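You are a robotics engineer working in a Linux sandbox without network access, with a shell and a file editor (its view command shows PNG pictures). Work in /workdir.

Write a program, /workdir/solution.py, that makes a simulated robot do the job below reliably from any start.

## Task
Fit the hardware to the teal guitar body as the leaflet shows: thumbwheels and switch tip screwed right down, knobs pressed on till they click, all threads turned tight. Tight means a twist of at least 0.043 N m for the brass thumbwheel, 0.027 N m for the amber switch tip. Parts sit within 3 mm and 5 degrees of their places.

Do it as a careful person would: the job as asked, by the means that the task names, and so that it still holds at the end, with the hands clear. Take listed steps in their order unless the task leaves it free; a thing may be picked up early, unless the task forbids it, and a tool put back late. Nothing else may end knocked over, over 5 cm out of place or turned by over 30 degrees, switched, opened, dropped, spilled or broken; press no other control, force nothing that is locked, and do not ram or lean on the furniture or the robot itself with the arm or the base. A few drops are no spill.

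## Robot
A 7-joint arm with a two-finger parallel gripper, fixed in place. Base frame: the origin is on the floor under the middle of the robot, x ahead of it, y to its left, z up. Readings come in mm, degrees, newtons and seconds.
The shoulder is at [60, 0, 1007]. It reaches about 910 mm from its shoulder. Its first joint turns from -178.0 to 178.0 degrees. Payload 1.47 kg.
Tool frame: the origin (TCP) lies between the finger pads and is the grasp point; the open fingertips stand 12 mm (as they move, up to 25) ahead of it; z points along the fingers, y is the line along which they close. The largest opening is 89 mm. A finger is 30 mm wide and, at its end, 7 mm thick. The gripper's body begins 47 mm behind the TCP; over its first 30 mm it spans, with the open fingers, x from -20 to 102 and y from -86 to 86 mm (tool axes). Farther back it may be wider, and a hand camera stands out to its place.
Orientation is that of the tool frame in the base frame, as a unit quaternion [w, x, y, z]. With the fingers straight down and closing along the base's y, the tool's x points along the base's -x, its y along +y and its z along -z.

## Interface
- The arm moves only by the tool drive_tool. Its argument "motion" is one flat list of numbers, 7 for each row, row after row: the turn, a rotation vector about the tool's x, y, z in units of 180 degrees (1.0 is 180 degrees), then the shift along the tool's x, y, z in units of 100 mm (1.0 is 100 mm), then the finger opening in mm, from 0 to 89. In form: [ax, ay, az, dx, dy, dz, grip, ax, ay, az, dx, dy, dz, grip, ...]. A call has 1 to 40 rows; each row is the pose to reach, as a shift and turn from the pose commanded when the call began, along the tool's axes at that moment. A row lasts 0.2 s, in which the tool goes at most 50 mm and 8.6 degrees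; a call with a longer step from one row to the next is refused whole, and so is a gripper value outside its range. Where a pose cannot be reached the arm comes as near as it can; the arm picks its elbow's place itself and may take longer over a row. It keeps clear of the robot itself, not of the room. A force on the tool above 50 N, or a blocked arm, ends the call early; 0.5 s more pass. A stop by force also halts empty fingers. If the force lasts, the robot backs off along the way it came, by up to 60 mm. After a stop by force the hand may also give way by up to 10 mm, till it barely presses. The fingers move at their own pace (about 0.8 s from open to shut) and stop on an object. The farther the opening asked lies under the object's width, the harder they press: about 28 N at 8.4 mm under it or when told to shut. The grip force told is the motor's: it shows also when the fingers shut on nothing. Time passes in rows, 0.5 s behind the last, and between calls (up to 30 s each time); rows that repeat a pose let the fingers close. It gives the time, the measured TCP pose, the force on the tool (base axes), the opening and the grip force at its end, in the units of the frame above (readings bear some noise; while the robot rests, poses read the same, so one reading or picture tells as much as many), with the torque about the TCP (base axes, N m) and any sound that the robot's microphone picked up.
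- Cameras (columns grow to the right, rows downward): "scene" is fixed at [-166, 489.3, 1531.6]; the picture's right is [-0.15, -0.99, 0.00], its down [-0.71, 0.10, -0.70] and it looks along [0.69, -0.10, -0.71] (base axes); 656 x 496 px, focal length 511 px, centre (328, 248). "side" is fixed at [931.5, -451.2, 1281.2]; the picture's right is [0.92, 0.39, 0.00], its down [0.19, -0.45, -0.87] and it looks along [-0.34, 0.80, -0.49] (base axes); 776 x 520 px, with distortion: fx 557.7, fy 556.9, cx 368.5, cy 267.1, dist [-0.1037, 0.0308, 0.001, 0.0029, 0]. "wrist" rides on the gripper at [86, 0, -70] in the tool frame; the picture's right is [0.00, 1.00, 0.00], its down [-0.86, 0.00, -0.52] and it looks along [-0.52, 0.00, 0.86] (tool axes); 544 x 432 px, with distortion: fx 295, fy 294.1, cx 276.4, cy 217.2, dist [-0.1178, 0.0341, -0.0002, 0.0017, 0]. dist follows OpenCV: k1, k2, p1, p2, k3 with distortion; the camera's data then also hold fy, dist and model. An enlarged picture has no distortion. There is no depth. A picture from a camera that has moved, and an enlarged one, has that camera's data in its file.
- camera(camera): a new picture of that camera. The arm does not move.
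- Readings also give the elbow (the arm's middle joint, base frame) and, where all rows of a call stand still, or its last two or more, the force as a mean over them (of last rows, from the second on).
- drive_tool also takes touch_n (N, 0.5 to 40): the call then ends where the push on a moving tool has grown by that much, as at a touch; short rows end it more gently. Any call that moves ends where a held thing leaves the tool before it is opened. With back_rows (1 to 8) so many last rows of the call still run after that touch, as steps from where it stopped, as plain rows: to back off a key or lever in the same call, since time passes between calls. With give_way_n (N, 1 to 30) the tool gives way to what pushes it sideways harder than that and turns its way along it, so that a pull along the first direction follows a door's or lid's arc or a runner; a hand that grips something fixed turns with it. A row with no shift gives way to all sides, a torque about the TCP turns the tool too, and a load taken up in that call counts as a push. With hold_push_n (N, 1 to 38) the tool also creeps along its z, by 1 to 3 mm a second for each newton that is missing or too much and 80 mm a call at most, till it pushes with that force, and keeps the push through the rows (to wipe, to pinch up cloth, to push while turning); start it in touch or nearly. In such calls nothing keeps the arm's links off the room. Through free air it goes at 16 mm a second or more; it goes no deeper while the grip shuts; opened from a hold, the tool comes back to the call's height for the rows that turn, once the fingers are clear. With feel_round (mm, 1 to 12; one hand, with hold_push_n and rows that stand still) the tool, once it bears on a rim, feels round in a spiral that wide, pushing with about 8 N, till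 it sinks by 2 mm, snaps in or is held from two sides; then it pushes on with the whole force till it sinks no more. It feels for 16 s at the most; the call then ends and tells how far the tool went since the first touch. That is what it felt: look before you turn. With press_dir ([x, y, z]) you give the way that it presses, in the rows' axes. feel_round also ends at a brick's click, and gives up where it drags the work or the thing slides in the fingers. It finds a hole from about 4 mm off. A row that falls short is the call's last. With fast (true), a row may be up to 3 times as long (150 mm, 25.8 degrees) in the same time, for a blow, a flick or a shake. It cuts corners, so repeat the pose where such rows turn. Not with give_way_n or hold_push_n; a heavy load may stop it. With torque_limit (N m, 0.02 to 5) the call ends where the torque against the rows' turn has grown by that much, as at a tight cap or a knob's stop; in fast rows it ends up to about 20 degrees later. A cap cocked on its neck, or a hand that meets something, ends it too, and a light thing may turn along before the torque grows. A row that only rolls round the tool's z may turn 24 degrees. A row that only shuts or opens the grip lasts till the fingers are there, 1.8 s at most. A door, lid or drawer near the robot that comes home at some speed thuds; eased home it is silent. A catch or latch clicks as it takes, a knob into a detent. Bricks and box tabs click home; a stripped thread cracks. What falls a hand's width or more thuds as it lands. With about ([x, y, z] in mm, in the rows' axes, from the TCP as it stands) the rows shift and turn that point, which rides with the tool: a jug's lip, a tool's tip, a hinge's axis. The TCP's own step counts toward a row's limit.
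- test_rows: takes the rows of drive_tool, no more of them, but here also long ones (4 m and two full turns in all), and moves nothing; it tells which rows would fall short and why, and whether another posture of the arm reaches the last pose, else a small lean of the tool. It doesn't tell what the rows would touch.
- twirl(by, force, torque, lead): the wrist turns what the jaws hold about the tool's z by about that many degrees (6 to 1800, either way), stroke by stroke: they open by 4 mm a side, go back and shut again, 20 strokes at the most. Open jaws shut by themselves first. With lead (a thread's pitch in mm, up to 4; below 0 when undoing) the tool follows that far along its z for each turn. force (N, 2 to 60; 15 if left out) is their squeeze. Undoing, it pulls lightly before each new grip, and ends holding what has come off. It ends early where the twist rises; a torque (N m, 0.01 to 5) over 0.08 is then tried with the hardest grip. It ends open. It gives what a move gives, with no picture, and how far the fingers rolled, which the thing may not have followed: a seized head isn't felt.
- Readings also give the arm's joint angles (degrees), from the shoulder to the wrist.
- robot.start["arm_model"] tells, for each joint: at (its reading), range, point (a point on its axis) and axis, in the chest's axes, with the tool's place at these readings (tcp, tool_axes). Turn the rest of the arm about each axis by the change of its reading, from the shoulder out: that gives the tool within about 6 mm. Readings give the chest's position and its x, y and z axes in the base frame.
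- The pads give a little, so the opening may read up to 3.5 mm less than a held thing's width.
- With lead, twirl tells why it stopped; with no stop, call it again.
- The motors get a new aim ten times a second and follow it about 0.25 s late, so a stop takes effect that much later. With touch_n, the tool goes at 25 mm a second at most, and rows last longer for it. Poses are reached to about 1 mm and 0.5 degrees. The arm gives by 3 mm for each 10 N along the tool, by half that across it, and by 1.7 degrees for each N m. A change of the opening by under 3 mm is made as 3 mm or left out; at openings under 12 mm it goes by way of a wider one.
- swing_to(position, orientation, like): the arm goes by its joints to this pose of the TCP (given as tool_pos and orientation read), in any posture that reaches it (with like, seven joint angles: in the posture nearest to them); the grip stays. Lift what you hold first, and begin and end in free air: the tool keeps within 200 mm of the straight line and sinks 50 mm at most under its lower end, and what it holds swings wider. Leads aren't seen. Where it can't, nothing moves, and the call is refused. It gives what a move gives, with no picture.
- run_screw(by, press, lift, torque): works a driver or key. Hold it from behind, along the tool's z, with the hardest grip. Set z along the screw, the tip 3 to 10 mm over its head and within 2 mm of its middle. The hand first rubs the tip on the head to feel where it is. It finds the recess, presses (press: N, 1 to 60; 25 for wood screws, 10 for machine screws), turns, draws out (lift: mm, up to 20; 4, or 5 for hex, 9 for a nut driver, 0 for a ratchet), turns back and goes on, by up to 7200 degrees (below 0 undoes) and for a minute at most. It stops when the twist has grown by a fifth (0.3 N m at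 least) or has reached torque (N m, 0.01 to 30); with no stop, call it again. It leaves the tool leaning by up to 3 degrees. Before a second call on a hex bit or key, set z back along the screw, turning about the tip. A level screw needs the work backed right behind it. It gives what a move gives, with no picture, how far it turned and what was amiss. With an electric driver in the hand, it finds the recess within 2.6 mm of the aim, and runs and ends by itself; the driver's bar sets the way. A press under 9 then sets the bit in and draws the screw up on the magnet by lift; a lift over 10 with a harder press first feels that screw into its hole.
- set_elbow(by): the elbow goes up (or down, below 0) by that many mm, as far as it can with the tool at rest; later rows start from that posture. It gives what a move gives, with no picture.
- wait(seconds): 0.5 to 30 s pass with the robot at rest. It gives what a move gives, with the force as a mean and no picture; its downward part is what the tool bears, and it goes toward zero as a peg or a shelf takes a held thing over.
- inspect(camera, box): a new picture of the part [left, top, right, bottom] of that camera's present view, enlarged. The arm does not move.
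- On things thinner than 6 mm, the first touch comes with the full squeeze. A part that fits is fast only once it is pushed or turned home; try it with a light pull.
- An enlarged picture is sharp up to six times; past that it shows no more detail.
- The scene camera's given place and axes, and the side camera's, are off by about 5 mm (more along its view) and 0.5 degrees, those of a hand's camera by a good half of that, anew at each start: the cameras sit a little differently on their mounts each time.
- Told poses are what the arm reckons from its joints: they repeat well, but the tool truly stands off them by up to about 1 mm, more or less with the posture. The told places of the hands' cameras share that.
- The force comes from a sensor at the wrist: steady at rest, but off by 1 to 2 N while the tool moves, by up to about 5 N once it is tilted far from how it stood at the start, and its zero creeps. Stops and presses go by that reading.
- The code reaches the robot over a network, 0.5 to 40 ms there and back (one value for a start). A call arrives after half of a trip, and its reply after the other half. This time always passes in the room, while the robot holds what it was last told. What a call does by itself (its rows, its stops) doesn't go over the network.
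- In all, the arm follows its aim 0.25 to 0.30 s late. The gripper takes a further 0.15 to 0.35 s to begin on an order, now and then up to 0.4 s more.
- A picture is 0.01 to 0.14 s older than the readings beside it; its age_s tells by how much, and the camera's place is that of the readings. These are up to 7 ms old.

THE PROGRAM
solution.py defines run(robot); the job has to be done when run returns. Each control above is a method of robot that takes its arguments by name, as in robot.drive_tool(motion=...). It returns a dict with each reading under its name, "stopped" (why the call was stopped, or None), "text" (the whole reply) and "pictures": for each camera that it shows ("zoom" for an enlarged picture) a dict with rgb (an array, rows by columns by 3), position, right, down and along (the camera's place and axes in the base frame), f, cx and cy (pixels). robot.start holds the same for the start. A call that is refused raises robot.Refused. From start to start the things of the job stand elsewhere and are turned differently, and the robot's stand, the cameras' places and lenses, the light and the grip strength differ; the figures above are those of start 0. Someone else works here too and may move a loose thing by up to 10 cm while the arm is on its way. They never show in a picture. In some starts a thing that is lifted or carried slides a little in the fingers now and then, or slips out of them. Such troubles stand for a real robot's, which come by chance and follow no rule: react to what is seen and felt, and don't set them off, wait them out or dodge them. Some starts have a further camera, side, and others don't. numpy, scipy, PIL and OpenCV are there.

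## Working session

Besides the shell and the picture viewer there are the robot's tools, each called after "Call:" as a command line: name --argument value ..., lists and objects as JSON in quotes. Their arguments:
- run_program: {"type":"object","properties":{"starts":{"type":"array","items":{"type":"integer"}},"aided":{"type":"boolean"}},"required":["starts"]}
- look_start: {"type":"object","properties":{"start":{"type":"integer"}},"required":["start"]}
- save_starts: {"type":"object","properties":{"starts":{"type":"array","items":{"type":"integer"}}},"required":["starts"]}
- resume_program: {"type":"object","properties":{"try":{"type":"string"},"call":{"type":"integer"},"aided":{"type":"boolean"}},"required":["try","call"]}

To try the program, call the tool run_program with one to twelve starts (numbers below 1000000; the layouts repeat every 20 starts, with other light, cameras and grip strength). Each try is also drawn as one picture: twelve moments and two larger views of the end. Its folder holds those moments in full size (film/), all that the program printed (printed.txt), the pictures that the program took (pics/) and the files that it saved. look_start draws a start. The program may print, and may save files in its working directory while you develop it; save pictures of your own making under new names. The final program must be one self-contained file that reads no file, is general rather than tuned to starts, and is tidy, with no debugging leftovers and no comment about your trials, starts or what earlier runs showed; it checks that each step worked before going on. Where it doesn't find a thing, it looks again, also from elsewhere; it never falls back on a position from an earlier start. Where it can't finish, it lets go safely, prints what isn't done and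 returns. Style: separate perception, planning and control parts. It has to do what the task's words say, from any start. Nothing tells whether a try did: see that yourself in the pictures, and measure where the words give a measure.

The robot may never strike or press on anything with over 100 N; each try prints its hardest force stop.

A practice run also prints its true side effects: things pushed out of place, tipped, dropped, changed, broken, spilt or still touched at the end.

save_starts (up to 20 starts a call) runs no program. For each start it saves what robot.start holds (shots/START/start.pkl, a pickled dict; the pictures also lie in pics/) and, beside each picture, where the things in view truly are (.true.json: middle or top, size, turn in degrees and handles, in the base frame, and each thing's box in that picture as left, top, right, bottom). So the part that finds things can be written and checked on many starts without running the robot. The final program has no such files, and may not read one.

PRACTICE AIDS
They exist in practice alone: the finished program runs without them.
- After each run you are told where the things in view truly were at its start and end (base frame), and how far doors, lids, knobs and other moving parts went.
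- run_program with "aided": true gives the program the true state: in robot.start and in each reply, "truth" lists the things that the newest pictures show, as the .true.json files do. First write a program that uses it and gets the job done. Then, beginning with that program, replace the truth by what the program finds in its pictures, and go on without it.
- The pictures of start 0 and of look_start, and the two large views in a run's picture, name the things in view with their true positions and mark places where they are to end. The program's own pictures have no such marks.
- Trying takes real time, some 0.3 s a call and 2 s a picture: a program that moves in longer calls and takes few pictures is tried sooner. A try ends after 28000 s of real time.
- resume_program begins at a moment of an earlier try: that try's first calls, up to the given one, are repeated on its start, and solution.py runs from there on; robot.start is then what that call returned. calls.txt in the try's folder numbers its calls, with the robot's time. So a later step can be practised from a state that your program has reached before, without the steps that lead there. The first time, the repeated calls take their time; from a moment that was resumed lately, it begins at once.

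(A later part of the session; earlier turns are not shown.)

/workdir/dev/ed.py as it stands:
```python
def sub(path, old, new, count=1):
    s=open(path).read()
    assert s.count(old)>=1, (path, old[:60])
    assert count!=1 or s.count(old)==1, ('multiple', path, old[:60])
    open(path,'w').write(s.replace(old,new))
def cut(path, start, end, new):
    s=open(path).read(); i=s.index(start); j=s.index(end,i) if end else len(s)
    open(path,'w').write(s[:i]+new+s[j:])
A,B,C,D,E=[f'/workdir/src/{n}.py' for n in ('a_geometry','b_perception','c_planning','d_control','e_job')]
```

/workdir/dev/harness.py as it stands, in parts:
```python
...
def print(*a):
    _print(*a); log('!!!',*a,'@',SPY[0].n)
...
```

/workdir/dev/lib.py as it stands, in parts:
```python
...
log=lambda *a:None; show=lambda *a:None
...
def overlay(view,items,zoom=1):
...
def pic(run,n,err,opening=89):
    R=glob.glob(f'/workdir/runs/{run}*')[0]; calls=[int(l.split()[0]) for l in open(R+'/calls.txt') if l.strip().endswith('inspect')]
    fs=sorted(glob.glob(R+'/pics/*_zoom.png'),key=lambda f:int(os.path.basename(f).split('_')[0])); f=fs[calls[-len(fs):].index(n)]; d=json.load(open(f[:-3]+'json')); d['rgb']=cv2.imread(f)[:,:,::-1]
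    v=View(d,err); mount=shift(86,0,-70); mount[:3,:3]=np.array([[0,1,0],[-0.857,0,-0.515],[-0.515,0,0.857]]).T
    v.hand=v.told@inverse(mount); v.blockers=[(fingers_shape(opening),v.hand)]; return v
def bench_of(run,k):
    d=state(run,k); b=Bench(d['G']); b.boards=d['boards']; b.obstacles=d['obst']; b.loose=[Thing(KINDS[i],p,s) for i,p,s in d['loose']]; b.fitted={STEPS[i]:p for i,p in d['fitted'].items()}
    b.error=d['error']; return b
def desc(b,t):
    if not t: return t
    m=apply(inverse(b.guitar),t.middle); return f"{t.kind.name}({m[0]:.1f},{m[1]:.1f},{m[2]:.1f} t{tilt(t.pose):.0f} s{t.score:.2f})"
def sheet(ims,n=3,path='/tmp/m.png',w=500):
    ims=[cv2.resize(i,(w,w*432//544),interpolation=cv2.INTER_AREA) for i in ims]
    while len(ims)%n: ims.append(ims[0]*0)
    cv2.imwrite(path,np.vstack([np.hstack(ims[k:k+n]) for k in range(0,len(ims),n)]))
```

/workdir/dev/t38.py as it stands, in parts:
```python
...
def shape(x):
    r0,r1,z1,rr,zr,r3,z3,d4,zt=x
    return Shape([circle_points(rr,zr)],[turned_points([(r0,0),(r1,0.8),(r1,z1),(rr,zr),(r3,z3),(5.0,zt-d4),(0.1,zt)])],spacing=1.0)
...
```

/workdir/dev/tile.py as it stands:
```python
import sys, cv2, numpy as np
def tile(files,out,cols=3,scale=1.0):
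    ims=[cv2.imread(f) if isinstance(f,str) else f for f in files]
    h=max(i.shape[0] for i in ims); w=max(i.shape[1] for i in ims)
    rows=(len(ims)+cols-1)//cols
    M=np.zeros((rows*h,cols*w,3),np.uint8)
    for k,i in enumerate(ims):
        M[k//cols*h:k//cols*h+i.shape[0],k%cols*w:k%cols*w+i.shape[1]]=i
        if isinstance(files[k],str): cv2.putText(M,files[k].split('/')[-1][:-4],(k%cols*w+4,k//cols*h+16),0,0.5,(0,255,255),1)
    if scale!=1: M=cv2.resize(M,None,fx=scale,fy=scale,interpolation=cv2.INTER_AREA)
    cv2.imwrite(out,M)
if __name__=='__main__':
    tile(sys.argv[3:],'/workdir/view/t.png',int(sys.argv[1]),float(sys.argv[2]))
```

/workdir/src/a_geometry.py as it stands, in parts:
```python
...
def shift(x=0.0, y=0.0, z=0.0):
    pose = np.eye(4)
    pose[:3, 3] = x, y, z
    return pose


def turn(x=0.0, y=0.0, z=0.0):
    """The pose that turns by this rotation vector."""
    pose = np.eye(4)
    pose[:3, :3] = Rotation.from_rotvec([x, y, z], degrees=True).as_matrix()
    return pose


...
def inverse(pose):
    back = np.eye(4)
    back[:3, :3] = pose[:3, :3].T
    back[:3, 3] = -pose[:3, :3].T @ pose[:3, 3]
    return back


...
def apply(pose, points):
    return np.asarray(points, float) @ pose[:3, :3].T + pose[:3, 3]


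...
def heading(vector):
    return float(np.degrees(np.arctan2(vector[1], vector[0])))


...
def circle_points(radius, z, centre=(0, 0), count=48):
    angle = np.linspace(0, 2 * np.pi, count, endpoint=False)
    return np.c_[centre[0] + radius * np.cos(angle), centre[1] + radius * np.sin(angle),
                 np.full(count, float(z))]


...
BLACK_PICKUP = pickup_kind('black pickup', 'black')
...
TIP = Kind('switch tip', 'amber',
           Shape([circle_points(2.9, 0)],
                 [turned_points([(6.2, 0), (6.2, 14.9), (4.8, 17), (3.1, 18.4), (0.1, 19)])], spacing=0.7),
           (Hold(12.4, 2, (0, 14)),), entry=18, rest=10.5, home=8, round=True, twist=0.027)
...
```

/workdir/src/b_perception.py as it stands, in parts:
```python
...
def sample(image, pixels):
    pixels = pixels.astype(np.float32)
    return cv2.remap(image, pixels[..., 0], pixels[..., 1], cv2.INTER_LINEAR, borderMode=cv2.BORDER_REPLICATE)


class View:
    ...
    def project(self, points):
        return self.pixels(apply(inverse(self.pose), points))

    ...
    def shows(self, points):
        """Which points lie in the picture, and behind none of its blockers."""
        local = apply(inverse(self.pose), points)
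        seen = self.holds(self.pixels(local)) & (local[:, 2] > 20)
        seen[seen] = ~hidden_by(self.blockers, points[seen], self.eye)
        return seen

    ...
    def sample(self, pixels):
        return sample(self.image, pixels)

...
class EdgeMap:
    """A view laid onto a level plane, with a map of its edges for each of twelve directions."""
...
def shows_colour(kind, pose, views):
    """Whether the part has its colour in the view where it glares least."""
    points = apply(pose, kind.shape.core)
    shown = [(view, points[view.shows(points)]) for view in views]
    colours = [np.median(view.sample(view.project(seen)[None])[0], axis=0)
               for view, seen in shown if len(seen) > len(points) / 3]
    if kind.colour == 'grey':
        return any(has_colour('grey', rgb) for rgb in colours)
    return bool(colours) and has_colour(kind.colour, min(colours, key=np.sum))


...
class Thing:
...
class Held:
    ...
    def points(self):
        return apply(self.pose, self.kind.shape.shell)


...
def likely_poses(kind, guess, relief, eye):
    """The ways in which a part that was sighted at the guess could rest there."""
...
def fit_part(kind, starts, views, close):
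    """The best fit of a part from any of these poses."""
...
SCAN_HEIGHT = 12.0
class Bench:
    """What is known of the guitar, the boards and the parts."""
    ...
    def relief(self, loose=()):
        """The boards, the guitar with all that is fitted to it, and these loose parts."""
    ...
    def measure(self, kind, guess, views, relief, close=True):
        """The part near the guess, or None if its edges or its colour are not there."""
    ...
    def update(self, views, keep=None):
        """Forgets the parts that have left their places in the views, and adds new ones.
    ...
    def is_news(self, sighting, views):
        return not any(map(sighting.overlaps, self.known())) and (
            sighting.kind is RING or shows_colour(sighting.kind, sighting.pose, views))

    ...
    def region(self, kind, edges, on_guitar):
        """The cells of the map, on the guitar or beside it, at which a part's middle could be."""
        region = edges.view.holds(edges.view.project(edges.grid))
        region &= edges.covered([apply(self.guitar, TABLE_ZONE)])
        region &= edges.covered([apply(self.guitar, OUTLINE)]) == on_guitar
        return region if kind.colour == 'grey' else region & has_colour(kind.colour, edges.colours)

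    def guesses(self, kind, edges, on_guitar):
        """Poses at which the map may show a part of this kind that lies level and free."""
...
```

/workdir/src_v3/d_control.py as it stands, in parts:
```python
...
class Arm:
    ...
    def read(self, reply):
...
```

View /workdir/runs/036_start78/film.png

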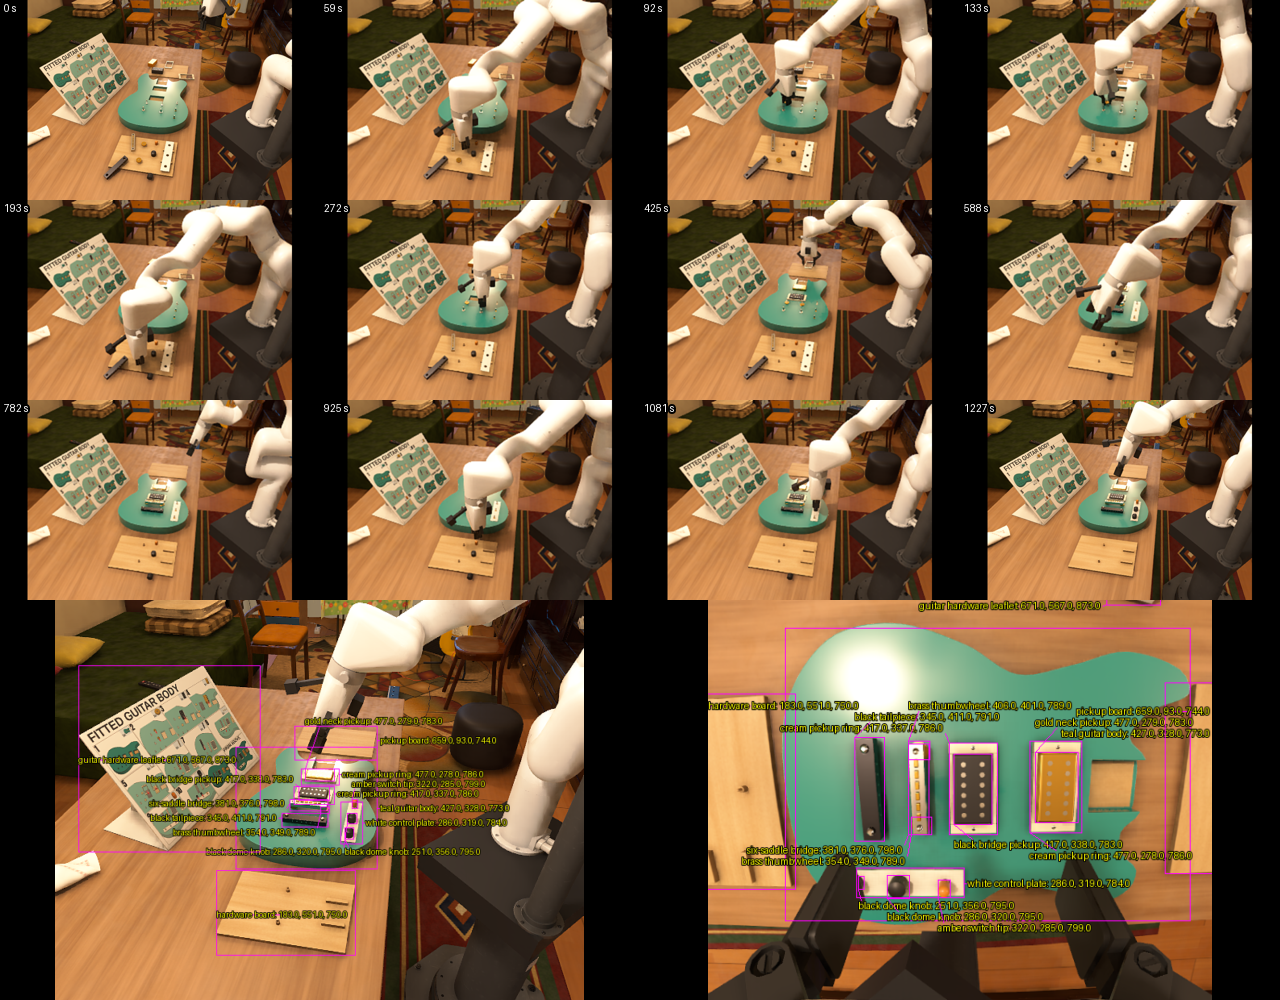

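```bash
cd /workdir && grep -v "^   \[" runs/036_start78/log.txt | awk '/^STATE 9/{p=1} /^STATE 10/{p=0} p' | cut -c1-170 | grep -v "None$" | head -40; grep "^survey" runs/036_start78/log.txt | cut -c1-700;  awk '/^STATE 9/{p=1} /^STATE 10/{p=0} p' runs/036_start78/log.txt | grep "^examine\|seek" | awk '!/seek.*None$/' | cut -c1-150 | head -20; ls runs/036_start78 | grep "^o03[23]"
```

```text
STATE 9 call 320 cpu 42
===== switch tip (-30, -105)
round [157.43 521.87 761.67] knob(-318.3,-51.5,-25.1 t0 s0.85) knob(-414.6,-58.7,-32.9 t90 s0.71)
   seek tip(-262.8,-50.0,-34.0 t22 s1.00) tip(-263.3,-51.4,-25.1 t0 s0.73)
   seek tip(-259.2,-58.0,-34.0 t45 s1.00) tip(-261.8,-54.6,-28.3 t90 s0.61)
   seek tip(-261.3,-52.9,-34.0 t68 s1.00) tip(-263.3,-51.4,-25.0 t0 s0.73)
round [150.05 422.9  761.67] knob(-318.3,-51.5,-25.1 t0 s0.85) knob(-414.6,-58.7,-32.9 t90 s0.71) tip(-263.3,-51.4,-25.1 t0 s0.73)
   lays [None]
   lays [None]
round [235.46 599.41 761.67] knob(-318.3,-51.5,-25.1 t0 s0.85) knob(-414.6,-58.7,-32.9 t90 s0.71) tip(-262.7,-51.1,-25.1 t0 s0.86)
   lays [None]
   lays [None]
   seek tip(-269.1,-53.0,-34.0 t0 s1.00) tip(-263.8,-50.9,-25.1 t0 s0.77)
   seek tip(-261.2,-55.2,-34.0 t45 s1.00) tip(-263.8,-50.9,-25.0 t0 s0.73)
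   seek tip(-266.3,-51.6,-34.0 t68 s1.00) tip(-263.8,-50.9,-25.0 t0 s0.76)
   seek tip(-257.6,-51.6,-34.0 t110 s1.00) tip(-260.1,-53.3,-28.3 t90 s0.54)
round [312.58 387.04 761.66] knob(-318.3,-51.5,-25.1 t0 s0.85) knob(-414.6,-58.7,-32.9 t90 s0.71)
   seek tip(-683.6,-3.5,-22.0 t45 s1.00) tip(-690.1,-1.3,-35.9 t90 s0.54)
   seek tip(-691.4,-3.6,-34.0 t68 s1.00) tip(-690.1,-1.3,-35.9 t90 s0.55)
round [ 80.14 677.68 761.68] knob(-318.3,-51.5,-25.1 t0 s0.85) knob(-414.6,-58.7,-32.9 t90 s0.71) tip(-690.1,-1.3,-35.9 t90 s0.55)
   lays [None]
   lays [None]
   lays [None]
round [341.92 726.36 761.68] knob(-318.3,-51.5,-25.1 t0 s0.85) knob(-414.6,-58.7,-32.9 t90 s0.71)
round [361.52 210.11 761.65] knob(-318.3,-51.5,-25.1 t0 s0.85) knob(-414.6,-58.7,-32.9 t90 s0.71)
round [481.93 273.37 761.65] knob(-318.3,-51.5,-25.1 t0 s0.85) knob(-414.6,-58.7,-32.9 t90 s0.71)
round [588.5  435.67 761.65] knob(-318.3,-51.5,-25.1 t0 s0.85) knob(-414.6,-58.7,-32.9 t90 s0.71)
round [537.74  32.78 761.63] knob(-318.3,-51.5,-25.1 t0 s0.85) knob(-414.6,-58.7,-32.9 t90 s0.71)
round [622.66  53.72 761.63] knob(-318.3,-51.5,-25.1 t0 s0.85) knob(-414.6,-58.7,-32.9 t90 s0.71)
round [700.69 131.26 761.63] knob(-318.3,-51.5,-25.1 t0 s0.85) knob(-414.6,-58.7,-32.9 t90 s0.71)
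round [821.25 244.02 761.63] knob(-318.3,-51.5,-25.1 t0 s0.85) knob(-414.6,-58.7,-32.9 t90 s0.71)
   seek tip(716.1,-39.6,-34.0 t68 s1.00) tip(715.7,-39.2,-31.7 t54 s0.61)
round [770.93 -17.45 761.62] knob(-318.3,-51.5,-25.1 t0 s0.85) knob(-414.6,-58.7,-32.9 t90 s0.71) tip(715.7,-39.2,-31.7 t54 s0.61)
   lays [None]
!!! Trying again: no switch tip is to be seen. @ 369

===== switch tip (-30, -105)
   seek tip(768.9,-33.5,-21.9 t45 s1.00) tip(773.1,-27.9,-35.7 t90 s0.65)
   seek tip(720.5,-159.9,-33.9 t90 s1.00) tip(720.3,-160.0,-31.9 t82 s0.61)
   seek tip(770.7,-31.0,-33.9 t110 s1.00) tip(773.1,-28.0,-35.7 t90 s0.64)
survey 2 ring(407.3,0.6,-30.0 t0 s0.85) ring(282.1,-122.5,-31.3 t8 s0.97) pickub(304.2,56.6,-20.7 t0 s0.91) pickug(397.3,108.5,-20.8 t0 s0.71) bridg(-273.6,42.6,-27.1 t0 s0.76) tailp(-400.6,69.4,-28.1 t8 s0.79) thumb(-357.6,-4.4,-24.6 t0 s0.91) thumb(-277.2,-3.6,-24.7 t0 s0.92) knob(-316.8,-52.1,-24.6 t0 s0.85) knob(-413.0,-59.3,-32.3 t90 s0.71) tip(-261.8,-51.3,-24.6 t0 s0.81) plate(-316.5,-106.1,-24.6 t0 s0.84)
   seek tip(-262.8,-50.0,-34.0 t22 s1.00) tip(-263.3,-51.4,-25.1 t0 s0.73)
   seek tip(-259.2,-58.0,-34.0 t45 s1.00) tip(-261.8,-54.6,-28.3 t90 s0.61)
   seek tip(-261.3,-52.9,-34.0 t68 s1.00) tip(-263.3,-51.4,-25.0 t0 s0.73)
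examine tip(-263.3,-51.4,-25.1 t0 s0.73) None
examine tip(-263.3,-51.4,-25.1 t0 s0.73) None
examine tip(-262.7,-51.1,-25.1 t0 s0.86) None
examine tip(-262.7,-51.1,-25.1 t0 s0.86) None
   seek tip(-269.1,-53.0,-34.0 t0 s1.00) tip(-263.8,-50.9,-25.1 t0 s0.77)
   seek tip(-261.2,-55.2,-34.0 t45 s1.00) tip(-263.8,-50.9,-25.0 t0 s0.73)
   seek tip(-266.3,-51.6,-34.0 t68 s1.00) tip(-263.8,-50.9,-25.0 t0 s0.76)
   seek tip(-257.6,-51.6,-34.0 t110 s1.00) tip(-260.1,-53.3,-28.3 t90 s0.54)
   seek tip(-683.6,-3.5,-22.0 t45 s1.00) tip(-690.1,-1.3,-35.9 t90 s0.54)
   seek tip(-691.4,-3.6,-34.0 t68 s1.00) tip(-690.1,-1.3,-35.9 t90 s0.55)
examine tip(-690.1,-1.3,-35.9 t90 s0.55) None
examine tip(-697.3,-100.2,-35.8 t90 s0.68) None
examine tip(-697.3,-100.2,-35.8 t90 s0.68) None
   seek tip(716.1,-39.6,-34.0 t68 s1.00) tip(715.7,-39.2,-31.7 t54 s0.61)
examine tip(715.7,-39.2,-31.7 t54 s0.61) None
   seek tip(768.9,-33.5,-21.9 t45 s1.00) tip(773.1,-27.9,-35.7 t90 s0.65)
   seek tip(720.5,-159.9,-33.9 t90 s1.00) tip(720.3,-160.0,-31.9 t82 s0.61)
o0320_check0.jpg
o0320_track0.jpg
o0326_examine0.jpg
o0328_examine0.jpg
o0333_examine0.jpg
o0335_examine0.jpg
```

```bash
cd /workdir && grep "^survey" runs/036_start83/log.txt | cut -c1-700;  awk '/^STATE 2/{p=1} /^STATE 3/{p=0} p' runs/036_start83/log.txt | grep -v "^   \[" | awk '!/seek.*None$/' | cut -c1-150 | head -40; dev/L 036_start76 425 450 170
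```

```text
survey 2 ring(283.0,-86.9,-30.2 t0 s0.84) ring(411.8,-119.8,-31.7 t7 s0.89) pickug(409.8,106.0,-20.8 t0 s0.69) knob(297.6,132.0,-32.1 t90 s0.41) bridg(-318.8,35.1,-27.2 t0 s0.61) tailp(-343.1,87.3,-27.7 t0 s0.58) thumb(-360.1,-7.5,-24.6 t0 s0.88) thumb(-280.2,-10.1,-24.6 t0 s0.89) knob(-376.5,-54.9,-24.5 t0 s0.87) knob(-302.7,-61.3,-24.5 t0 s0.84) tip(-266.8,-58.4,-24.5 t0 s0.79) plate(-323.3,-110.4,-24.6 t0 s0.84)
STATE 2 call 120 cpu 43
===== black pickup (0, 0)
round [154.62 450.72 760.1 ] ring(283.7,-87.1,-30.2 t0 s0.84) ring(412.4,-120.3,-31.6 t7 s0.89) pickug(410.9,105.5,-20.8 t0 s0.69) knob(298.7,131.8,-3
   seek pickub(-367.0,76.0,-34.0 t90 s1.00) pickub(-350.7,87.7,-2.1 t90 s0.55)
round [232.46 528.43 760.1 ] ring(283.7,-87.1,-30.2 t0 s0.84) ring(412.4,-120.3,-31.6 t7 s0.89) pickug(410.9,105.5,-20.8 t0 s0.69) knob(298.7,131.8,-3
round [ 76.96 606.34 760.09] ring(283.7,-87.1,-30.2 t0 s0.84) ring(412.4,-120.3,-31.6 t7 s0.89) pickug(410.9,105.5,-20.8 t0 s0.69) knob(298.7,131.8,-3
   seek pickub(-158.2,-213.9,-34.0 t90 s1.00) pickub(-154.7,-216.1,-38.2 t112 s0.62)
round [147.47 351.73 760.11] ring(283.7,-87.1,-30.2 t0 s0.84) ring(412.4,-120.3,-31.6 t7 s0.89) pickug(410.9,105.5,-20.8 t0 s0.69) knob(298.7,131.8,-3
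   lays [None]
examine pickub(-154.7,-216.1,-38.2 t112 s0.62) None
round [310.07 316.24 760.11] ring(283.7,-87.1,-30.2 t0 s0.84) ring(412.4,-120.3,-31.6 t7 s0.89) pickug(410.9,105.5,-20.8 t0 s0.69) knob(298.7,131.8,-3
round [359.42 139.42 760.11] ring(283.7,-87.1,-30.2 t0 s0.84) ring(412.4,-120.3,-31.6 t7 s0.89) pickug(410.9,105.5,-20.8 t0 s0.69) knob(298.7,131.8,-3
round [479.68 202.96 760.11] ring(283.7,-87.1,-30.2 t0 s0.84) ring(412.4,-120.3,-31.6 t7 s0.89) pickug(410.9,105.5,-20.8 t0 s0.69) knob(298.7,131.8,-3
round [585.88 365.51 760.1 ] ring(283.7,-87.1,-30.2 t0 s0.84) ring(412.4,-120.3,-31.6 t7 s0.89) pickug(410.9,105.5,-20.8 t0 s0.69) knob(298.7,131.8,-3
   seek pickub(200.2,-212.4,-34.0 t90 s1.00) pickub(201.4,-216.1,-39.8 t111 s0.69)
   seek pickub(191.5,-212.4,-34.0 t90 s1.00) pickub(187.4,-215.2,-37.4 t111 s0.59)
round [536.06 -37.5  760.12] ring(283.7,-87.1,-30.2 t0 s0.84) ring(412.4,-120.3,-31.6 t7 s0.89) pickug(410.9,105.5,-20.8 t0 s0.69) knob(298.7,131.8,-3
   lays [None]
examine pickub(201.4,-216.1,-39.8 t111 s0.69) None
   lays [None]
examine pickub(201.4,-216.1,-39.8 t111 s0.69) None
round [620.93 -16.36 760.12] ring(283.7,-87.1,-30.2 t0 s0.84) ring(412.4,-120.3,-31.6 t7 s0.89) pickug(410.9,105.5,-20.8 t0 s0.69) knob(-375.7,-53.7,-
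   lays [(0, 0.97, 150)]
examine pickub(286.6,106.5,-20.9 t0 s0.72) pickub(286.0,106.3,-23.6 t1 s0.97)
plan w38 f12.1 c0.8 o50/50 p-1/-0 r9/-8 at [693.84 139.25 780.43]
   lays [(0, np.float64(0.88), 120)]
measured pickub(285.6,106.2,-22.3 t0 s0.88)
plan w38 f12.1 c0.8 o50/50 p-0/-0 r9/-8 at [693.06 139.6  781.8 ]
held [-2.05 -0.29  0.41 -0.66  0.08  0.25] 0.9099435237118124 [-1.99 -0.21  0.63 -0.87  0.02  0.33] 0.9158100154637523
track [ 0.64 -0.83  0.02  0.   -0.    0.07] 0.8598881976238777
seat [-0.02 -0.02  0.03 -0.   -0.   -0.05] 0.7800125083327295
left 0.9744525547024523 slack 1.2701486995769984
track [ 0.38 -0.42  0.03 -0.   -0.   -0.06] 0.9240026065343158
check [-0.3   0.03 -1.45  0.41 -0.47  0.  ] 0.8314264177062031
[425] drive 10r g0.0 touch_n=2 t724.8 p[357.4,231.9,830.0] F[0.7,0.7,0.0] T-0.01 w0.0/22.3 ['stopped in row 8: touch']
[426] drive 3r g0.0 t726.0 p[357.4,231.4,830.0] F[1.0,1.0,2.0] T0.0 w0.0/22.7
[427] drive 3r g0.0 t727.2 p[357.8,231.6,829.8] F[-0.3,0.7,4.6] T0.0 w0.0/22.2
[428] drive 3r g0.0 t728.3 p[357.8,231.7,829.8] F[0.1,0.7,6.3] T-0.01 w0.0/21.9
[429] drive 3r g0.0 t729.5 p[357.9,231.9,829.7] F[-0.6,0.1,8.4] T0.0 w0.0/21.4
[430] drive 3r g0.0 t730.7 p[357.9,232.0,829.7] F[-1.8,-0.6,11.5] T0.0 w0.0/22.2
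[431] drive 3r g0.0 t731.9 p[357.8,232.0,829.6] F[-1.1,-0.7,13.0] T0.0 w0.0/22.1
[432] drive 3r g0.0 t733.0 p[357.9,231.9,829.6] F[-2.5,0.3,15.2] T-0.01 w0.0/21.9
[433] drive 3r g0.0 t734.2 p[357.9,231.9,829.6] F[-2.4,0.2,15.2] T-0.01 w0.0/21.9
[434] drive 3r g0.0 t735.4 p[357.8,231.9,829.6] F[-1.5,0.9,16.5] T-0.01 w0.0/22.0
[435] drive 3r g0.0 t736.5 p[357.8,232.0,829.5] F[-1.8,-1.6,19.1] T-0.01 w0.0/22.3
[436] drive 3r g0.0 t737.7 p[357.8,232.0,829.5] F[-1.5,0.3,20.8] T-0.01 w0.0/22.2
[437] drive 3r g0.0 t738.9 p[357.9,232.1,829.3] F[-2.1,-0.1,22.9] T-0.01 w0.0/22.1
[438] drive 3r g0.0 t740.0 p[357.9,232.2,829.2] F[-3.0,-0.6,25.3] T-0.01 w0.0/22.4
[439] drive 3r g0.0 t741.2 p[357.2,232.2,828.5] F[-2.3,-0.5,25.9] T-0.02 w0.0/21.5 ['heard: snap']
[440] drive 6r g0.0 t743.0 p[353.5,229.3,866.3] F[0.6,1.5,-0.6] T-0.01 w0.0/22.1
[441] drive 6r g89.0 t745.8 p[340.6,217.0,850.8] F[-0.2,0.9,-0.3] T-0.04 w88.8/0.0
track [-0.01 0.18 -0.01 0. -0. -0.18] 0.70
check [ 0.05 -0.15 2.49 -0.03 -0.05 0. ] 0.92
!!! Trying again: the knob is not right down. @ 442

===== knob (-130, -105)
[443] drive 3r g0.0 t748.3 p[340.7,217.2,850.9] F[0.2,0.6,-0.1] T-0.03 w0.0/21.6
[444] drive 5r g0.0 t749.9 p[340.2,216.9,901.4] F[-0.3,0.7,-0.2] T-0.05 w0.0/21.8
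[445] drive 8r g89.0 t753.1 p[352.8,210.6,853.3] F[0.2,1.1,-0.3] T-0.01 w88.8/0.0
track [ 0.52 0.47 -0.01 0. -0. -0.04] 0.75
check [-0.02 -0.4 0.08 0.07 -0.04 0. ] 0.91
[447] drive 4r g89.0 t754.9 p[352.5,210.4,851.4] F[0.1,1.2,-0.8] T-0.02 w88.8/0.0
track [-0.19 -0.25 -0.01 0. -0. -0.01] 0.80
check [ 0. -0.42 1.95 0.07 -0.03 0. ] 0.92
REVIEW
[449] drive 11r g89.0 t758.0 p[452.1,108.4,886.4] F[-0.4,0.5,-0.2] T-0.04 w88.8/0.1
track [-0.31 -0.23 -0.02 0. -0. 0.37] 0.78
check [ 0.21 0.45 0.43 1.48 -0.04 -0.25] 0.82
track [ 0.01 -0.44 0.01 0. -0. 0.05] 0.79
check [ 0.05 -0.18 -1.01 0.76 0.63 -0.04] 0.93
track [-0.09 0.13 -0.02 0. -0. -0.15] 0.71
check [ 0.67 -0.43 0.45 0.7 -0.22 0.25] 0.98
track [ 0.06 -0.24 -0.01 0. 0. 0.02] 0.90
check [ 0.1 -0.66 0.55 0.37 -0.36 -0.03] 0.99
track [ 0.1 0.09 -0.08 0. -0. -0.1 ] 0.70
check [-0.77 0.76 -1.08 0.35 -0.46 0.27] 0.84
track [ 0.06 0.06 -0.03 0. -0. 0.04] 0.76
check [-0.76 0.77 -0.98 -0.18 0.12 0.28] 0.96
```

```bash
cd /workdir && python3 - <<'EOF'
exec(open('/workdir/dev/lib.py').read())
R='036_start78'
b=bench_of(R,9); print([desc(b,t) for t in b.loose])
pose=b.guitar@shift(-263.3,-51.4,-34)
ims=[]
for n in (326,328,333,335):
    v=pic(R,n,b.error)
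    f=fit_part(TIP,[pose],[v],True)
    pts=apply(f.pose,TIP.shape.core); seen=pts[v.shows(pts)]
    print(n,round(f.score,2),round(f.seen,2),np.median(v.sample(v.project(seen)[None])[0],axis=0),shows_colour(TIP,f.pose,[v]))
    ims.append(overlay(v,[(TIP.shape,f.pose)]))
sheet(ims,4,w=320)
EOF
awk '/^STATE 8/{p=1} /^STATE 9/{p=0} p' runs/036_start78/log.txt | grep -v "^   \[" | cut -c1-150 | head; awk '/^STATE 9/{p=1} /^STATE 10/{p=0} p' runs/036_start78/log.txt | grep "^examine tip(-26" | cut -c1-150
```

```text
['knob(-318.3,-51.5,-25.1 t0 s0.85)', 'knob(-414.6,-58.7,-32.9 t90 s0.71)']
326 0.76 1.0 [233.34 157.68  78.17] True
328 0.98 1.0 [239.56 169.82  90.56] False
333 0.8 1.0 [254.62 177.84  87.87] True
335 0.98 1.0 [250.04 175.63  94.01] False
STATE 8 call 295 cpu 39
===== control plate (-80, -105)
   lays [(0, 1.0, 192)]
examine plate(-316.5,-105.3,-25.1 t0 s0.84) plate(-315.4,-105.7,-24.7 t0 s1.00)
plan w32 f-1.0 c2.6 o44/44 p0/0 r-52/-80 at [119.93 487.43 780.  ]
   lays [(0, np.float64(0.91), 128)]
measured plate(-314.5,-105.7,-24.4 t0 s0.91)
plan w32 f-1.0 c2.6 o44/44 p-0/0 r-52/-80 at [120.61 486.78 780.24]
held [-0.55 -1.44 -0.19  0.1   0.01 -0.01] 0.8548736565963663 [-0.55 -1.49 -0.27  0.06  0.02 -0.01] 0.8548736565963663
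track [ 2.15 -0.05  0.04 -0.   -0.   -0.13] 0.712375347466383
examine tip(-263.3,-51.4,-25.1 t0 s0.73) None
examine tip(-263.3,-51.4,-25.1 t0 s0.73) None
examine tip(-262.7,-51.1,-25.1 t0 s0.86) None
examine tip(-262.7,-51.1,-25.1 t0 s0.86) None
examine tip(-262.8,-51.2,-25.1 t0 s0.87) None
examine tip(-262.8,-51.2,-25.1 t0 s0.87) None
examine tip(-263.7,-50.1,-25.1 t0 s0.92) None
examine tip(-263.7,-50.1,-25.1 t0 s0.92) tip(-262.7,-51.8,-25.1 t0 s1.00)
```

View /tmp/m.png

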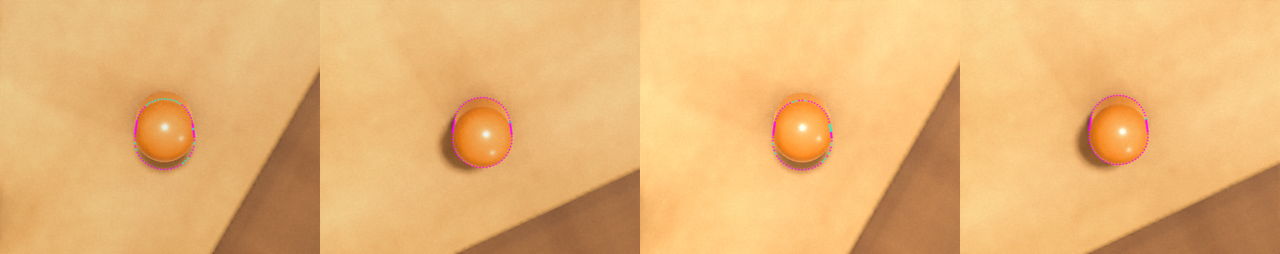

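```bash
cd /workdir && cat > dev/t50.py <<'EOF'
from lib import *
import re
for R in sorted(glob.glob('/workdir/runs/0[23][0-9]_*')):
    r=os.path.basename(R)
    try: L=open(R+'/log.txt').read().split('\n'); b=bench_of(r,9)
    except Exception: continue
    calls=[int(l.split()[0]) for l in open(R+'/calls.txt') if l.strip().endswith('inspect')]
    last=0; out=[]
    for l in L:
        m=re.match(r'\s+\[(\d+)\]',l)
        if m: last=int(m.group(1))
        m=re.match(r'examine tip\(([-\d.]+),([-\d.]+),([-\d.]+) t(\d+) s([\d.]+)\) (.*)',l)
        if m and last+1 in calls:
            x,y,z,t=map(float,m.groups()[:4])
            try: v=pic(r,last+1,b.error)
            except Exception as e: continue
            c=apply(b.guitar,(x,y,z))
            g=shift(*c)@shift(*-TIP.shape.middle)
            f=fit_part(TIP,likely_poses(TIP,g,b.relief(),v.eye),[v],True)
            pts=apply(f.pose,TIP.shape.core); seen=pts[v.shows(pts)]
            if len(seen)<5: continue
            s=v.sample(v.project(seen)[None])[0]; col=np.median(s,axis=0); q=np.percentile(s[:,2]/(s[:,0]+1),25)
            ring=apply(f.pose,TIP.shape.middle)+circle_points(16,0); ar=np.median(v.sample(v.project(ring)[None])[0],axis=0)
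            out.append(f"{'OK' if m.group(6)!='None' else 'no'} ({x:.0f},{y:.0f}) s{f.score:.2f} r{col[0]:.0f} {col[2]/col[0]:.2f}/q{q:.2f} ar{ar[0]:.0f} {ar[2]/ar[0]:.2f}")
    if out: print(r[-3:],' | '.join(out[:4]+out[8:]),flush=True)
EOF
cd dev && timeout 550 python3 t50.py 2>&1 | cut -c1-420
```

```text
rt4 OK (-269,-22) s0.83 r255 0.27/q0.23 ar254 0.47
t40 OK (-249,-42) s1.00 r223 0.23/q0.18 ar207 0.46
t42 OK (-248,-9) s0.97 r244 0.14/q0.10 ar224 0.45 | OK (-132,87) s0.97 r239 0.17/q0.12 ar105 1.16
t43 OK (-269,-57) s0.98 r254 0.25/q0.19 ar250 0.44 | OK (-277,-28) s0.99 r255 0.26/q0.18 ar253 0.43
t45 OK (-250,-53) s0.90 r220 0.17/q0.13 ar187 0.47
t46 OK (-233,-8) s0.94 r236 0.16/q0.13 ar199 0.49 | OK (-134,86) s0.99 r254 0.19/q0.13 ar111 1.26 | OK (-28,-106) s0.72 r255 0.18/q0.13 ar255 0.79 | OK (-30,-104) s0.74 r255 0.18/q0.15 ar255 0.80 | no (82,-93) s0.39 r138 0.19/q0.18 ar146 0.52 | no (-80,-249) s0.15 r45 1.91/q1.81 ar54 1.38 | no (0,-193) s0.03 r56 2.02/q1.97 ar57 1.97 | no (-46,-208) s0.30 r241 0.73/q0.73 ar196 0.57 | no (90,-253) s0.35 r57 0.12/q0.11 
t47 OK (-258,-35) s0.99 r254 0.24/q0.16 ar236 0.40
t48 OK (-250,-42) s0.87 r216 0.11/q0.08 ar187 0.42 | OK (-126,92) s0.96 r223 0.11/q0.10 ar53 1.77
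t49 OK (-261,-38) s0.99 r223 0.22/q0.14 ar196 0.43
t50 OK (-262,-40) s0.99 r244 0.20/q0.12 ar212 0.40 | OK (-308,-2) s0.99 r236 0.20/q0.11 ar213 0.40
t51 OK (-278,-21) s0.78 r238 0.12/q0.10 ar213 0.46
t52 OK (-251,-62) s0.99 r252 0.15/q0.10 ar218 0.40
t57 OK (-261,-23) s0.80 r224 0.14/q0.11 ar200 0.47
t58 OK (-262,-50) s0.98 r248 0.19/q0.12 ar214 0.42
t53 OK (-242,-4) s0.83 r237 0.16/q0.10 ar197 0.42 | OK (-216,11) s0.99 r219 0.15/q0.10 ar114 0.42
t61 OK (-245,-30) s1.00 r254 0.24/q0.12 ar240 0.44 | OK (-152,98) s0.98 r254 0.24/q0.15 ar68 1.76
t62 OK (-248,-10) s0.91 r255 0.18/q0.14 ar244 0.45 | OK (-142,89) s0.96 r255 0.28/q0.21 ar77 1.80
t63 OK (-267,-57) s0.98 r229 0.21/q0.14 ar203 0.42
t64 OK (-270,-21) s0.82 r239 0.17/q0.13 ar221 0.45
t65 OK (-251,-54) s0.99 r234 0.18/q0.12 ar203 0.43 | OK (-143,91) s0.92 r230 0.20/q0.13 ar55 1.79
t66 OK (-236,-16) s0.99 r239 0.16/q0.11 ar197 0.41 | OK (-144,91) s1.00 r243 0.23/q0.13 ar105 1.15
t67 OK (-259,-35) s0.82 r253 0.13/q0.10 ar227 0.39
t68 OK (-250,-40) s0.83 r222 0.10/q0.08 ar190 0.40 | OK (-142,91) s0.93 r232 0.18/q0.10 ar55 1.76
t69 OK (-262,-40) s0.64 r254 0.18/q0.14 ar237 0.43 | OK (-262,54) s0.99 r255 0.23/q0.16 ar234 0.43
t70 OK (-263,-40) s0.99 r196 0.20/q0.13 ar175 0.41
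t71 OK (-276,-23) s0.81 r223 0.13/q0.11 ar200 0.46
t72 OK (-251,-65) s1.00 r253 0.17/q0.12 ar216 0.45
t74 OK (-247,-15) s0.64 r213 0.13/q0.11 ar183 0.48
t75 OK (-251,-36) s0.80 r255 0.18/q0.15 ar235 0.43
t76 OK (-252,-8) s1.00 r253 0.15/q0.11 ar208 0.41
t77 OK (-262,-26) s0.98 r255 0.29/q0.20 ar255 0.44
t78 no (-263,-51) s0.74 r233 0.33/q0.30 ar229 0.50 | no (-263,-51) s0.98 r239 0.38/q0.31 ar235 0.51 | no (-263,-51) s0.79 r254 0.35/q0.30 ar254 0.51 | no (-263,-51) s0.98 r251 0.38/q0.31 ar246 0.51 | no (774,-86) s0.06 r153 0.30/q0.29 ar153 0.29 | no (718,119) s0.28 r169 0.34/q0.33 ar176 0.35 | no (764,23) s0.18 r183 0.35/q0.34 ar174 0.34 | no (796,-48) s0.27 r172 0.36/q0.35 ar159 0.32 | no (-263,-51) s0.98 r250 0.39
t79 no (197,-44) s0.34 r93 0.34/q0.34 ar128 0.39 | OK (-216,-23) s0.95 r212 0.14/q0.09 ar124 0.41 | OK (-229,-22) s0.44 r165 0.42/q0.41 ar170 0.41
t80 OK (-251,-42) s0.98 r244 0.18/q0.11 ar202 0.44
t81 OK (-246,-29) s1.00 r255 0.21/q0.11 ar230 0.41 | OK (-143,89) s0.91 r254 0.18/q0.11 ar62 1.74
t82 OK (-249,-11) s0.94 r241 0.18/q0.15 ar215 0.44 | OK (-142,90) s0.91 r255 0.25/q0.19 ar68 1.77
t83 OK (-267,-56) s0.95 r254 0.14/q0.12 ar233 0.46
t84 OK (-269,-24) s0.90 r238 0.22/q0.18 ar226 0.43
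t85 OK (-251,-55) s0.99 r224 0.20/q0.14 ar197 0.43 | OK (-143,91) s0.89 r236 0.22/q0.15 ar57 1.81
```

```bash
cd /workdir && cat > /tmp/e.py <<'EOF'
exec(open('/workdir/dev/ed.py').read())
sub(B,'''    shown = [(view, points[view.shows(points)]) for view in views]
    colours = [np.median(view.sample(view.project(seen)[None])[0], axis=0)
               for view, seen in shown if len(seen) > len(points) / 3]
''','''    shown = [(view, points[view.shows(points)]) for view in views]
    rank = 20 if kind.colour == 'amber' else 50     # glare washes amber out, but for its darker side
    colours = [np.percentile(view.sample(view.project(seen)[None])[0], rank, axis=0)
               for view, seen in shown if len(seen) > len(points) / 3]
''')
EOF
python3 /tmp/e.py; python3 - <<'EOF'
exec(open('/workdir/dev/lib.py').read())
R='036_start78'
b=bench_of(R,9)
pose=b.guitar@shift(-263.3,-51.4,-34)
for n in (326,328,333,335):
    v=pic(R,n,b.error); t=b.measure(TIP,pose,[v],b.relief()); print(desc(b,t))
R='036_start83'; b=bench_of(R,0)
print([l for l in open('/workdir/runs/'+R+'/calls.txt')][:19])
pose=b.guitar@shift(286,106.3,-35.5)@turn(z=-41)
ims=[]
calls=[int(l.split()[0]) for l in open('/workdir/runs/'+R+'/calls.txt') if l.strip().endswith('inspect')]
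V=[pic(R,n,b.error) for n in calls if 7<n<14][-2:]
for v in V:
    t=fit_part(BLACK_PICKUP,likely_poses(BLACK_PICKUP,pose,b.relief(),v.eye),[v],False)
    pts=apply(t.pose,BLACK_PICKUP.shape.core); seen=pts[v.shows(pts)]
    print(t.score,t.seen,len(seen) and np.median(v.sample(v.project(seen)[None])[0],axis=0))
    ims.append(overlay(v,[(BLACK_PICKUP.shape,t.pose)]))
sheet(ims,2,w=600)
EOF
```

```text
switch tip(-262.5,-51.4,-25.1 t1 s0.97)
switch tip(-261.7,-51.7,-25.0 t0 s0.98)
switch tip(-262.5,-51.3,-24.9 t1 s0.98)
switch tip(-261.8,-51.8,-25.0 t0 s0.99)
['1 0.1 s camera\n', '2 1.1 s drive_tool\n', '3 4.8 s swing_to\n', '4 5.8 s wait\n', '5 5.8 s inspect\n', '6 8.7 s drive_tool\n', '7 8.7 s inspect\n', '8 8.8 s inspect\n', '9 8.9 s inspect\n', '10 8.9 s inspect\n', '11 12.8 s drive_tool\n', '12 12.9 s inspect\n', '13 14.7 s drive_tool\n', '14 14.7 s inspect\n', '15 21.1 s drive_tool\n', '16 21.1 s inspect\n', '17 22.9 s drive_tool\n', '18 22.9 s inspect\n', '19 54.9 s drive_tool\n']
0.0 0.0 0
0.8604733320172196 0.2996845425867508 [103.91  92.6   76.26]
```

View /tmp/m.png

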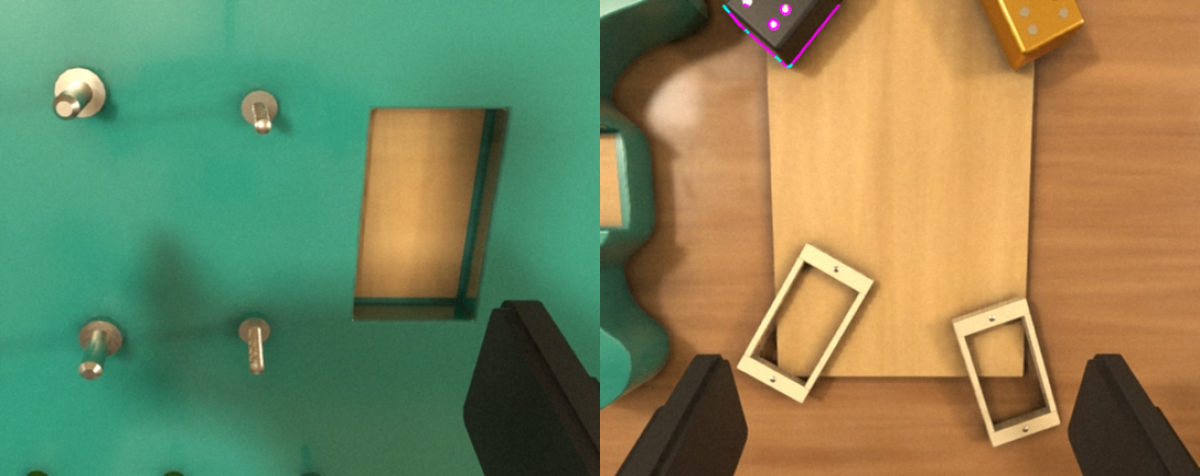

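```bash
cd /workdir && python3 - <<'EOF'
exec(open('/workdir/dev/lib.py').read())
R='036_start83'; b=bench_of(R,0)
pose=b.guitar@shift(286,106.3,-35.5)@turn(z=-41)
ims=[]
V=[pic(R,n,b.error) for n in (12,14)]
for v in V[1:]:
    t=fit_part(BLACK_PICKUP,likely_poses(BLACK_PICKUP,pose,b.relief(),v.eye),[v],False)
    pts=apply(t.pose,BLACK_PICKUP.shape.core); seen=pts[v.shows(pts)]
    print(t.score,t.seen,len(seen) and np.median(v.sample(v.project(seen)[None])[0],axis=0))
    ims.append(overlay(v,[(BLACK_PICKUP.shape,t.pose)]))
print(desc(b,b.measure(BLACK_PICKUP,pose,V,b.relief(),close=False)))
b.loose=[]
e=EdgeMap(V[1],b.table+4+SCAN_HEIGHT,1.5)
print([desc(b,Thing(BLACK_PICKUP,g)) for g in b.guesses(BLACK_PICKUP,e,False)])
im=e.colours[:,:,::-1].astype(np.uint8).copy(); im[b.region(BLACK_PICKUP,e,False)]=(255,0,255); ims.append(im)
sheet(ims,2,w=600)
EOF
```

```text
0.7340496805166661 1.0 [102.95  92.29  76.84]
black pickup(285.8,106.7,-20.9 t0 s0.71)
['black pickup(284.0,107.0,-24.8 t0 s1.00)', 'black pickup(297.7,97.6,-24.8 t0 s1.00)', 'black pickup(306.2,112.4,-24.8 t0 s1.00)', 'black pickup(262.9,83.7,-24.8 t0 s1.00)']
```

View /tmp/m.png

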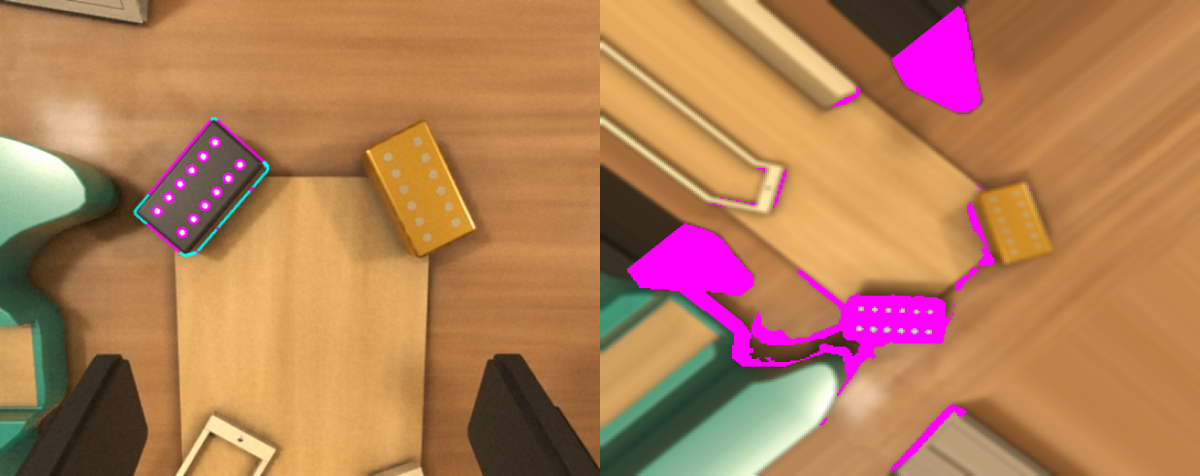

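```bash
cd /workdir && python3 - <<'EOF'
exec(open('/workdir/dev/lib.py').read())
R='036_start83'; b=bench_of(R,0); b.loose=[]
_add=Bench.add
def add(s,t):
    before=list(s.loose); _add(s,t)
    if t.kind.colour=='black' or t not in s.loose or any(x not in s.loose for x in before): print('add',desc(s,t),t in s.loose,'removed',[desc(s,x) for x in before if x not in s.loose])
Bench.add=add
for ns in ((12,14),(16,18)):
    b.update([pic(R,n,b.error) for n in ns]); print([desc(b,t) for t in b.loose])
EOF
```

```text
add knob(297.6,132.0,-32.1 t90 s0.41) True removed []
['pickup ring(283.0,-86.9,-30.2 t0 s0.84)', 'pickup ring(411.8,-119.8,-31.7 t7 s0.89)', 'gold pickup(409.8,106.0,-20.8 t0 s0.69)', 'knob(297.6,132.0,-32.1 t90 s0.41)']
add knob(-376.5,-54.9,-24.5 t0 s0.87) True removed []
add knob(-302.7,-61.3,-24.5 t0 s0.84) True removed []
add knob(-307.0,105.3,-24.2 t90 s0.41) False removed []
add bridge(-318.8,35.1,-27.2 t0 s0.61) False removed []
add tailpiece(-343.1,87.3,-27.7 t0 s0.58) False removed []
['pickup ring(283.0,-86.9,-30.2 t0 s0.84)', 'pickup ring(411.8,-119.8,-31.7 t7 s0.89)', 'gold pickup(409.8,106.0,-20.8 t0 s0.69)', 'knob(297.6,132.0,-32.1 t90 s0.41)', 'bridge(-318.8,35.1,-27.2 t0 s0.61)', 'tailpiece(-343.1,87.3,-27.7 t0 s0.58)', 'thumbwheel(-360.1,-7.5,-24.6 t0 s0.88)', 'thumbwheel(-280.2,-10.1,-24.6 t0 s0.89)', 'knob(-376.5,-54.9,-24.5 t0 s0.87)', 'knob(-302.7,-61.3,-24.5 t0 s0.84)', 'switch tip(-266.8,-58.4,-24.5 t0 s0.79)', 'control plate(-323.3,-110.4,-24.6 t0 s0.84)']
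```

```bash
cd /workdir && python3 - <<'EOF'
exec(open('/workdir/dev/lib.py').read())
R='036_start83'; b=bench_of(R,0); b.loose=[]
V=[pic(R,n,b.error) for n in (12,14)]
_m=Bench.measure
def m(s,kind,g,views,relief,close=True):
    t=_m(s,kind,g,views,relief,close)
    if kind is BLACK_PICKUP: print('measure',desc(s,Thing(kind,g)),heading((inverse(s.guitar)@g)[:3,0]),desc(s,t))
    return t
Bench.measure=m
_g=Bench.guesses
def g(s,kind,e,on):
    r=_g(s,kind,e,on)
    if kind is BLACK_PICKUP: print('guesses',on,[(desc(s,Thing(kind,x)),round(heading((inverse(s.guitar)@x)[:3,0])),s.is_news(Thing(kind,x),V)) for x in r])
    return r
Bench.guesses=g
_s=Bench.sighting
def s_(s,kind,fit,views):
    if kind is BLACK_PICKUP: print('  fit',desc(s,Thing(kind,fit.pose,fit.score)),fit.seen,shows_colour(kind,fit.pose,views))
    return _s(s,kind,fit,views)
Bench.sighting=s_
b.update(V)
EOF
```

```text
guesses False []
guesses True []
guesses False [('black pickup(284.0,107.0,-24.8 t0 s1.00)', 129, np.True_), ('black pickup(297.7,97.6,-24.8 t0 s1.00)', 141, np.True_), ('black pickup(306.2,112.4,-24.8 t0 s1.00)', 51, np.True_), ('black pickup(262.9,83.7,-24.8 t0 s1.00)', 147, np.True_)]
  fit black pickup(288.6,105.4,-20.8 t0 s0.27) 1.0 True
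measure black pickup(284.0,107.0,-24.8 t0 s1.00) 129.16971500234786 None
  fit black pickup(299.3,94.9,-20.8 t0 s0.34) 1.0 True
measure black pickup(297.7,97.6,-24.8 t0 s1.00) 141.1697150016089 None
  fit black pickup(293.7,119.2,-21.1 t13 s0.25) 1.0 True
measure black pickup(306.2,112.4,-24.8 t0 s1.00) 51.16971498089759 None
  fit black pickup(272.4,90.6,-20.9 t0 s0.15) 1.0 True
measure black pickup(262.9,83.7,-24.8 t0 s1.00) 147.16971500054717 None
guesses True []
```

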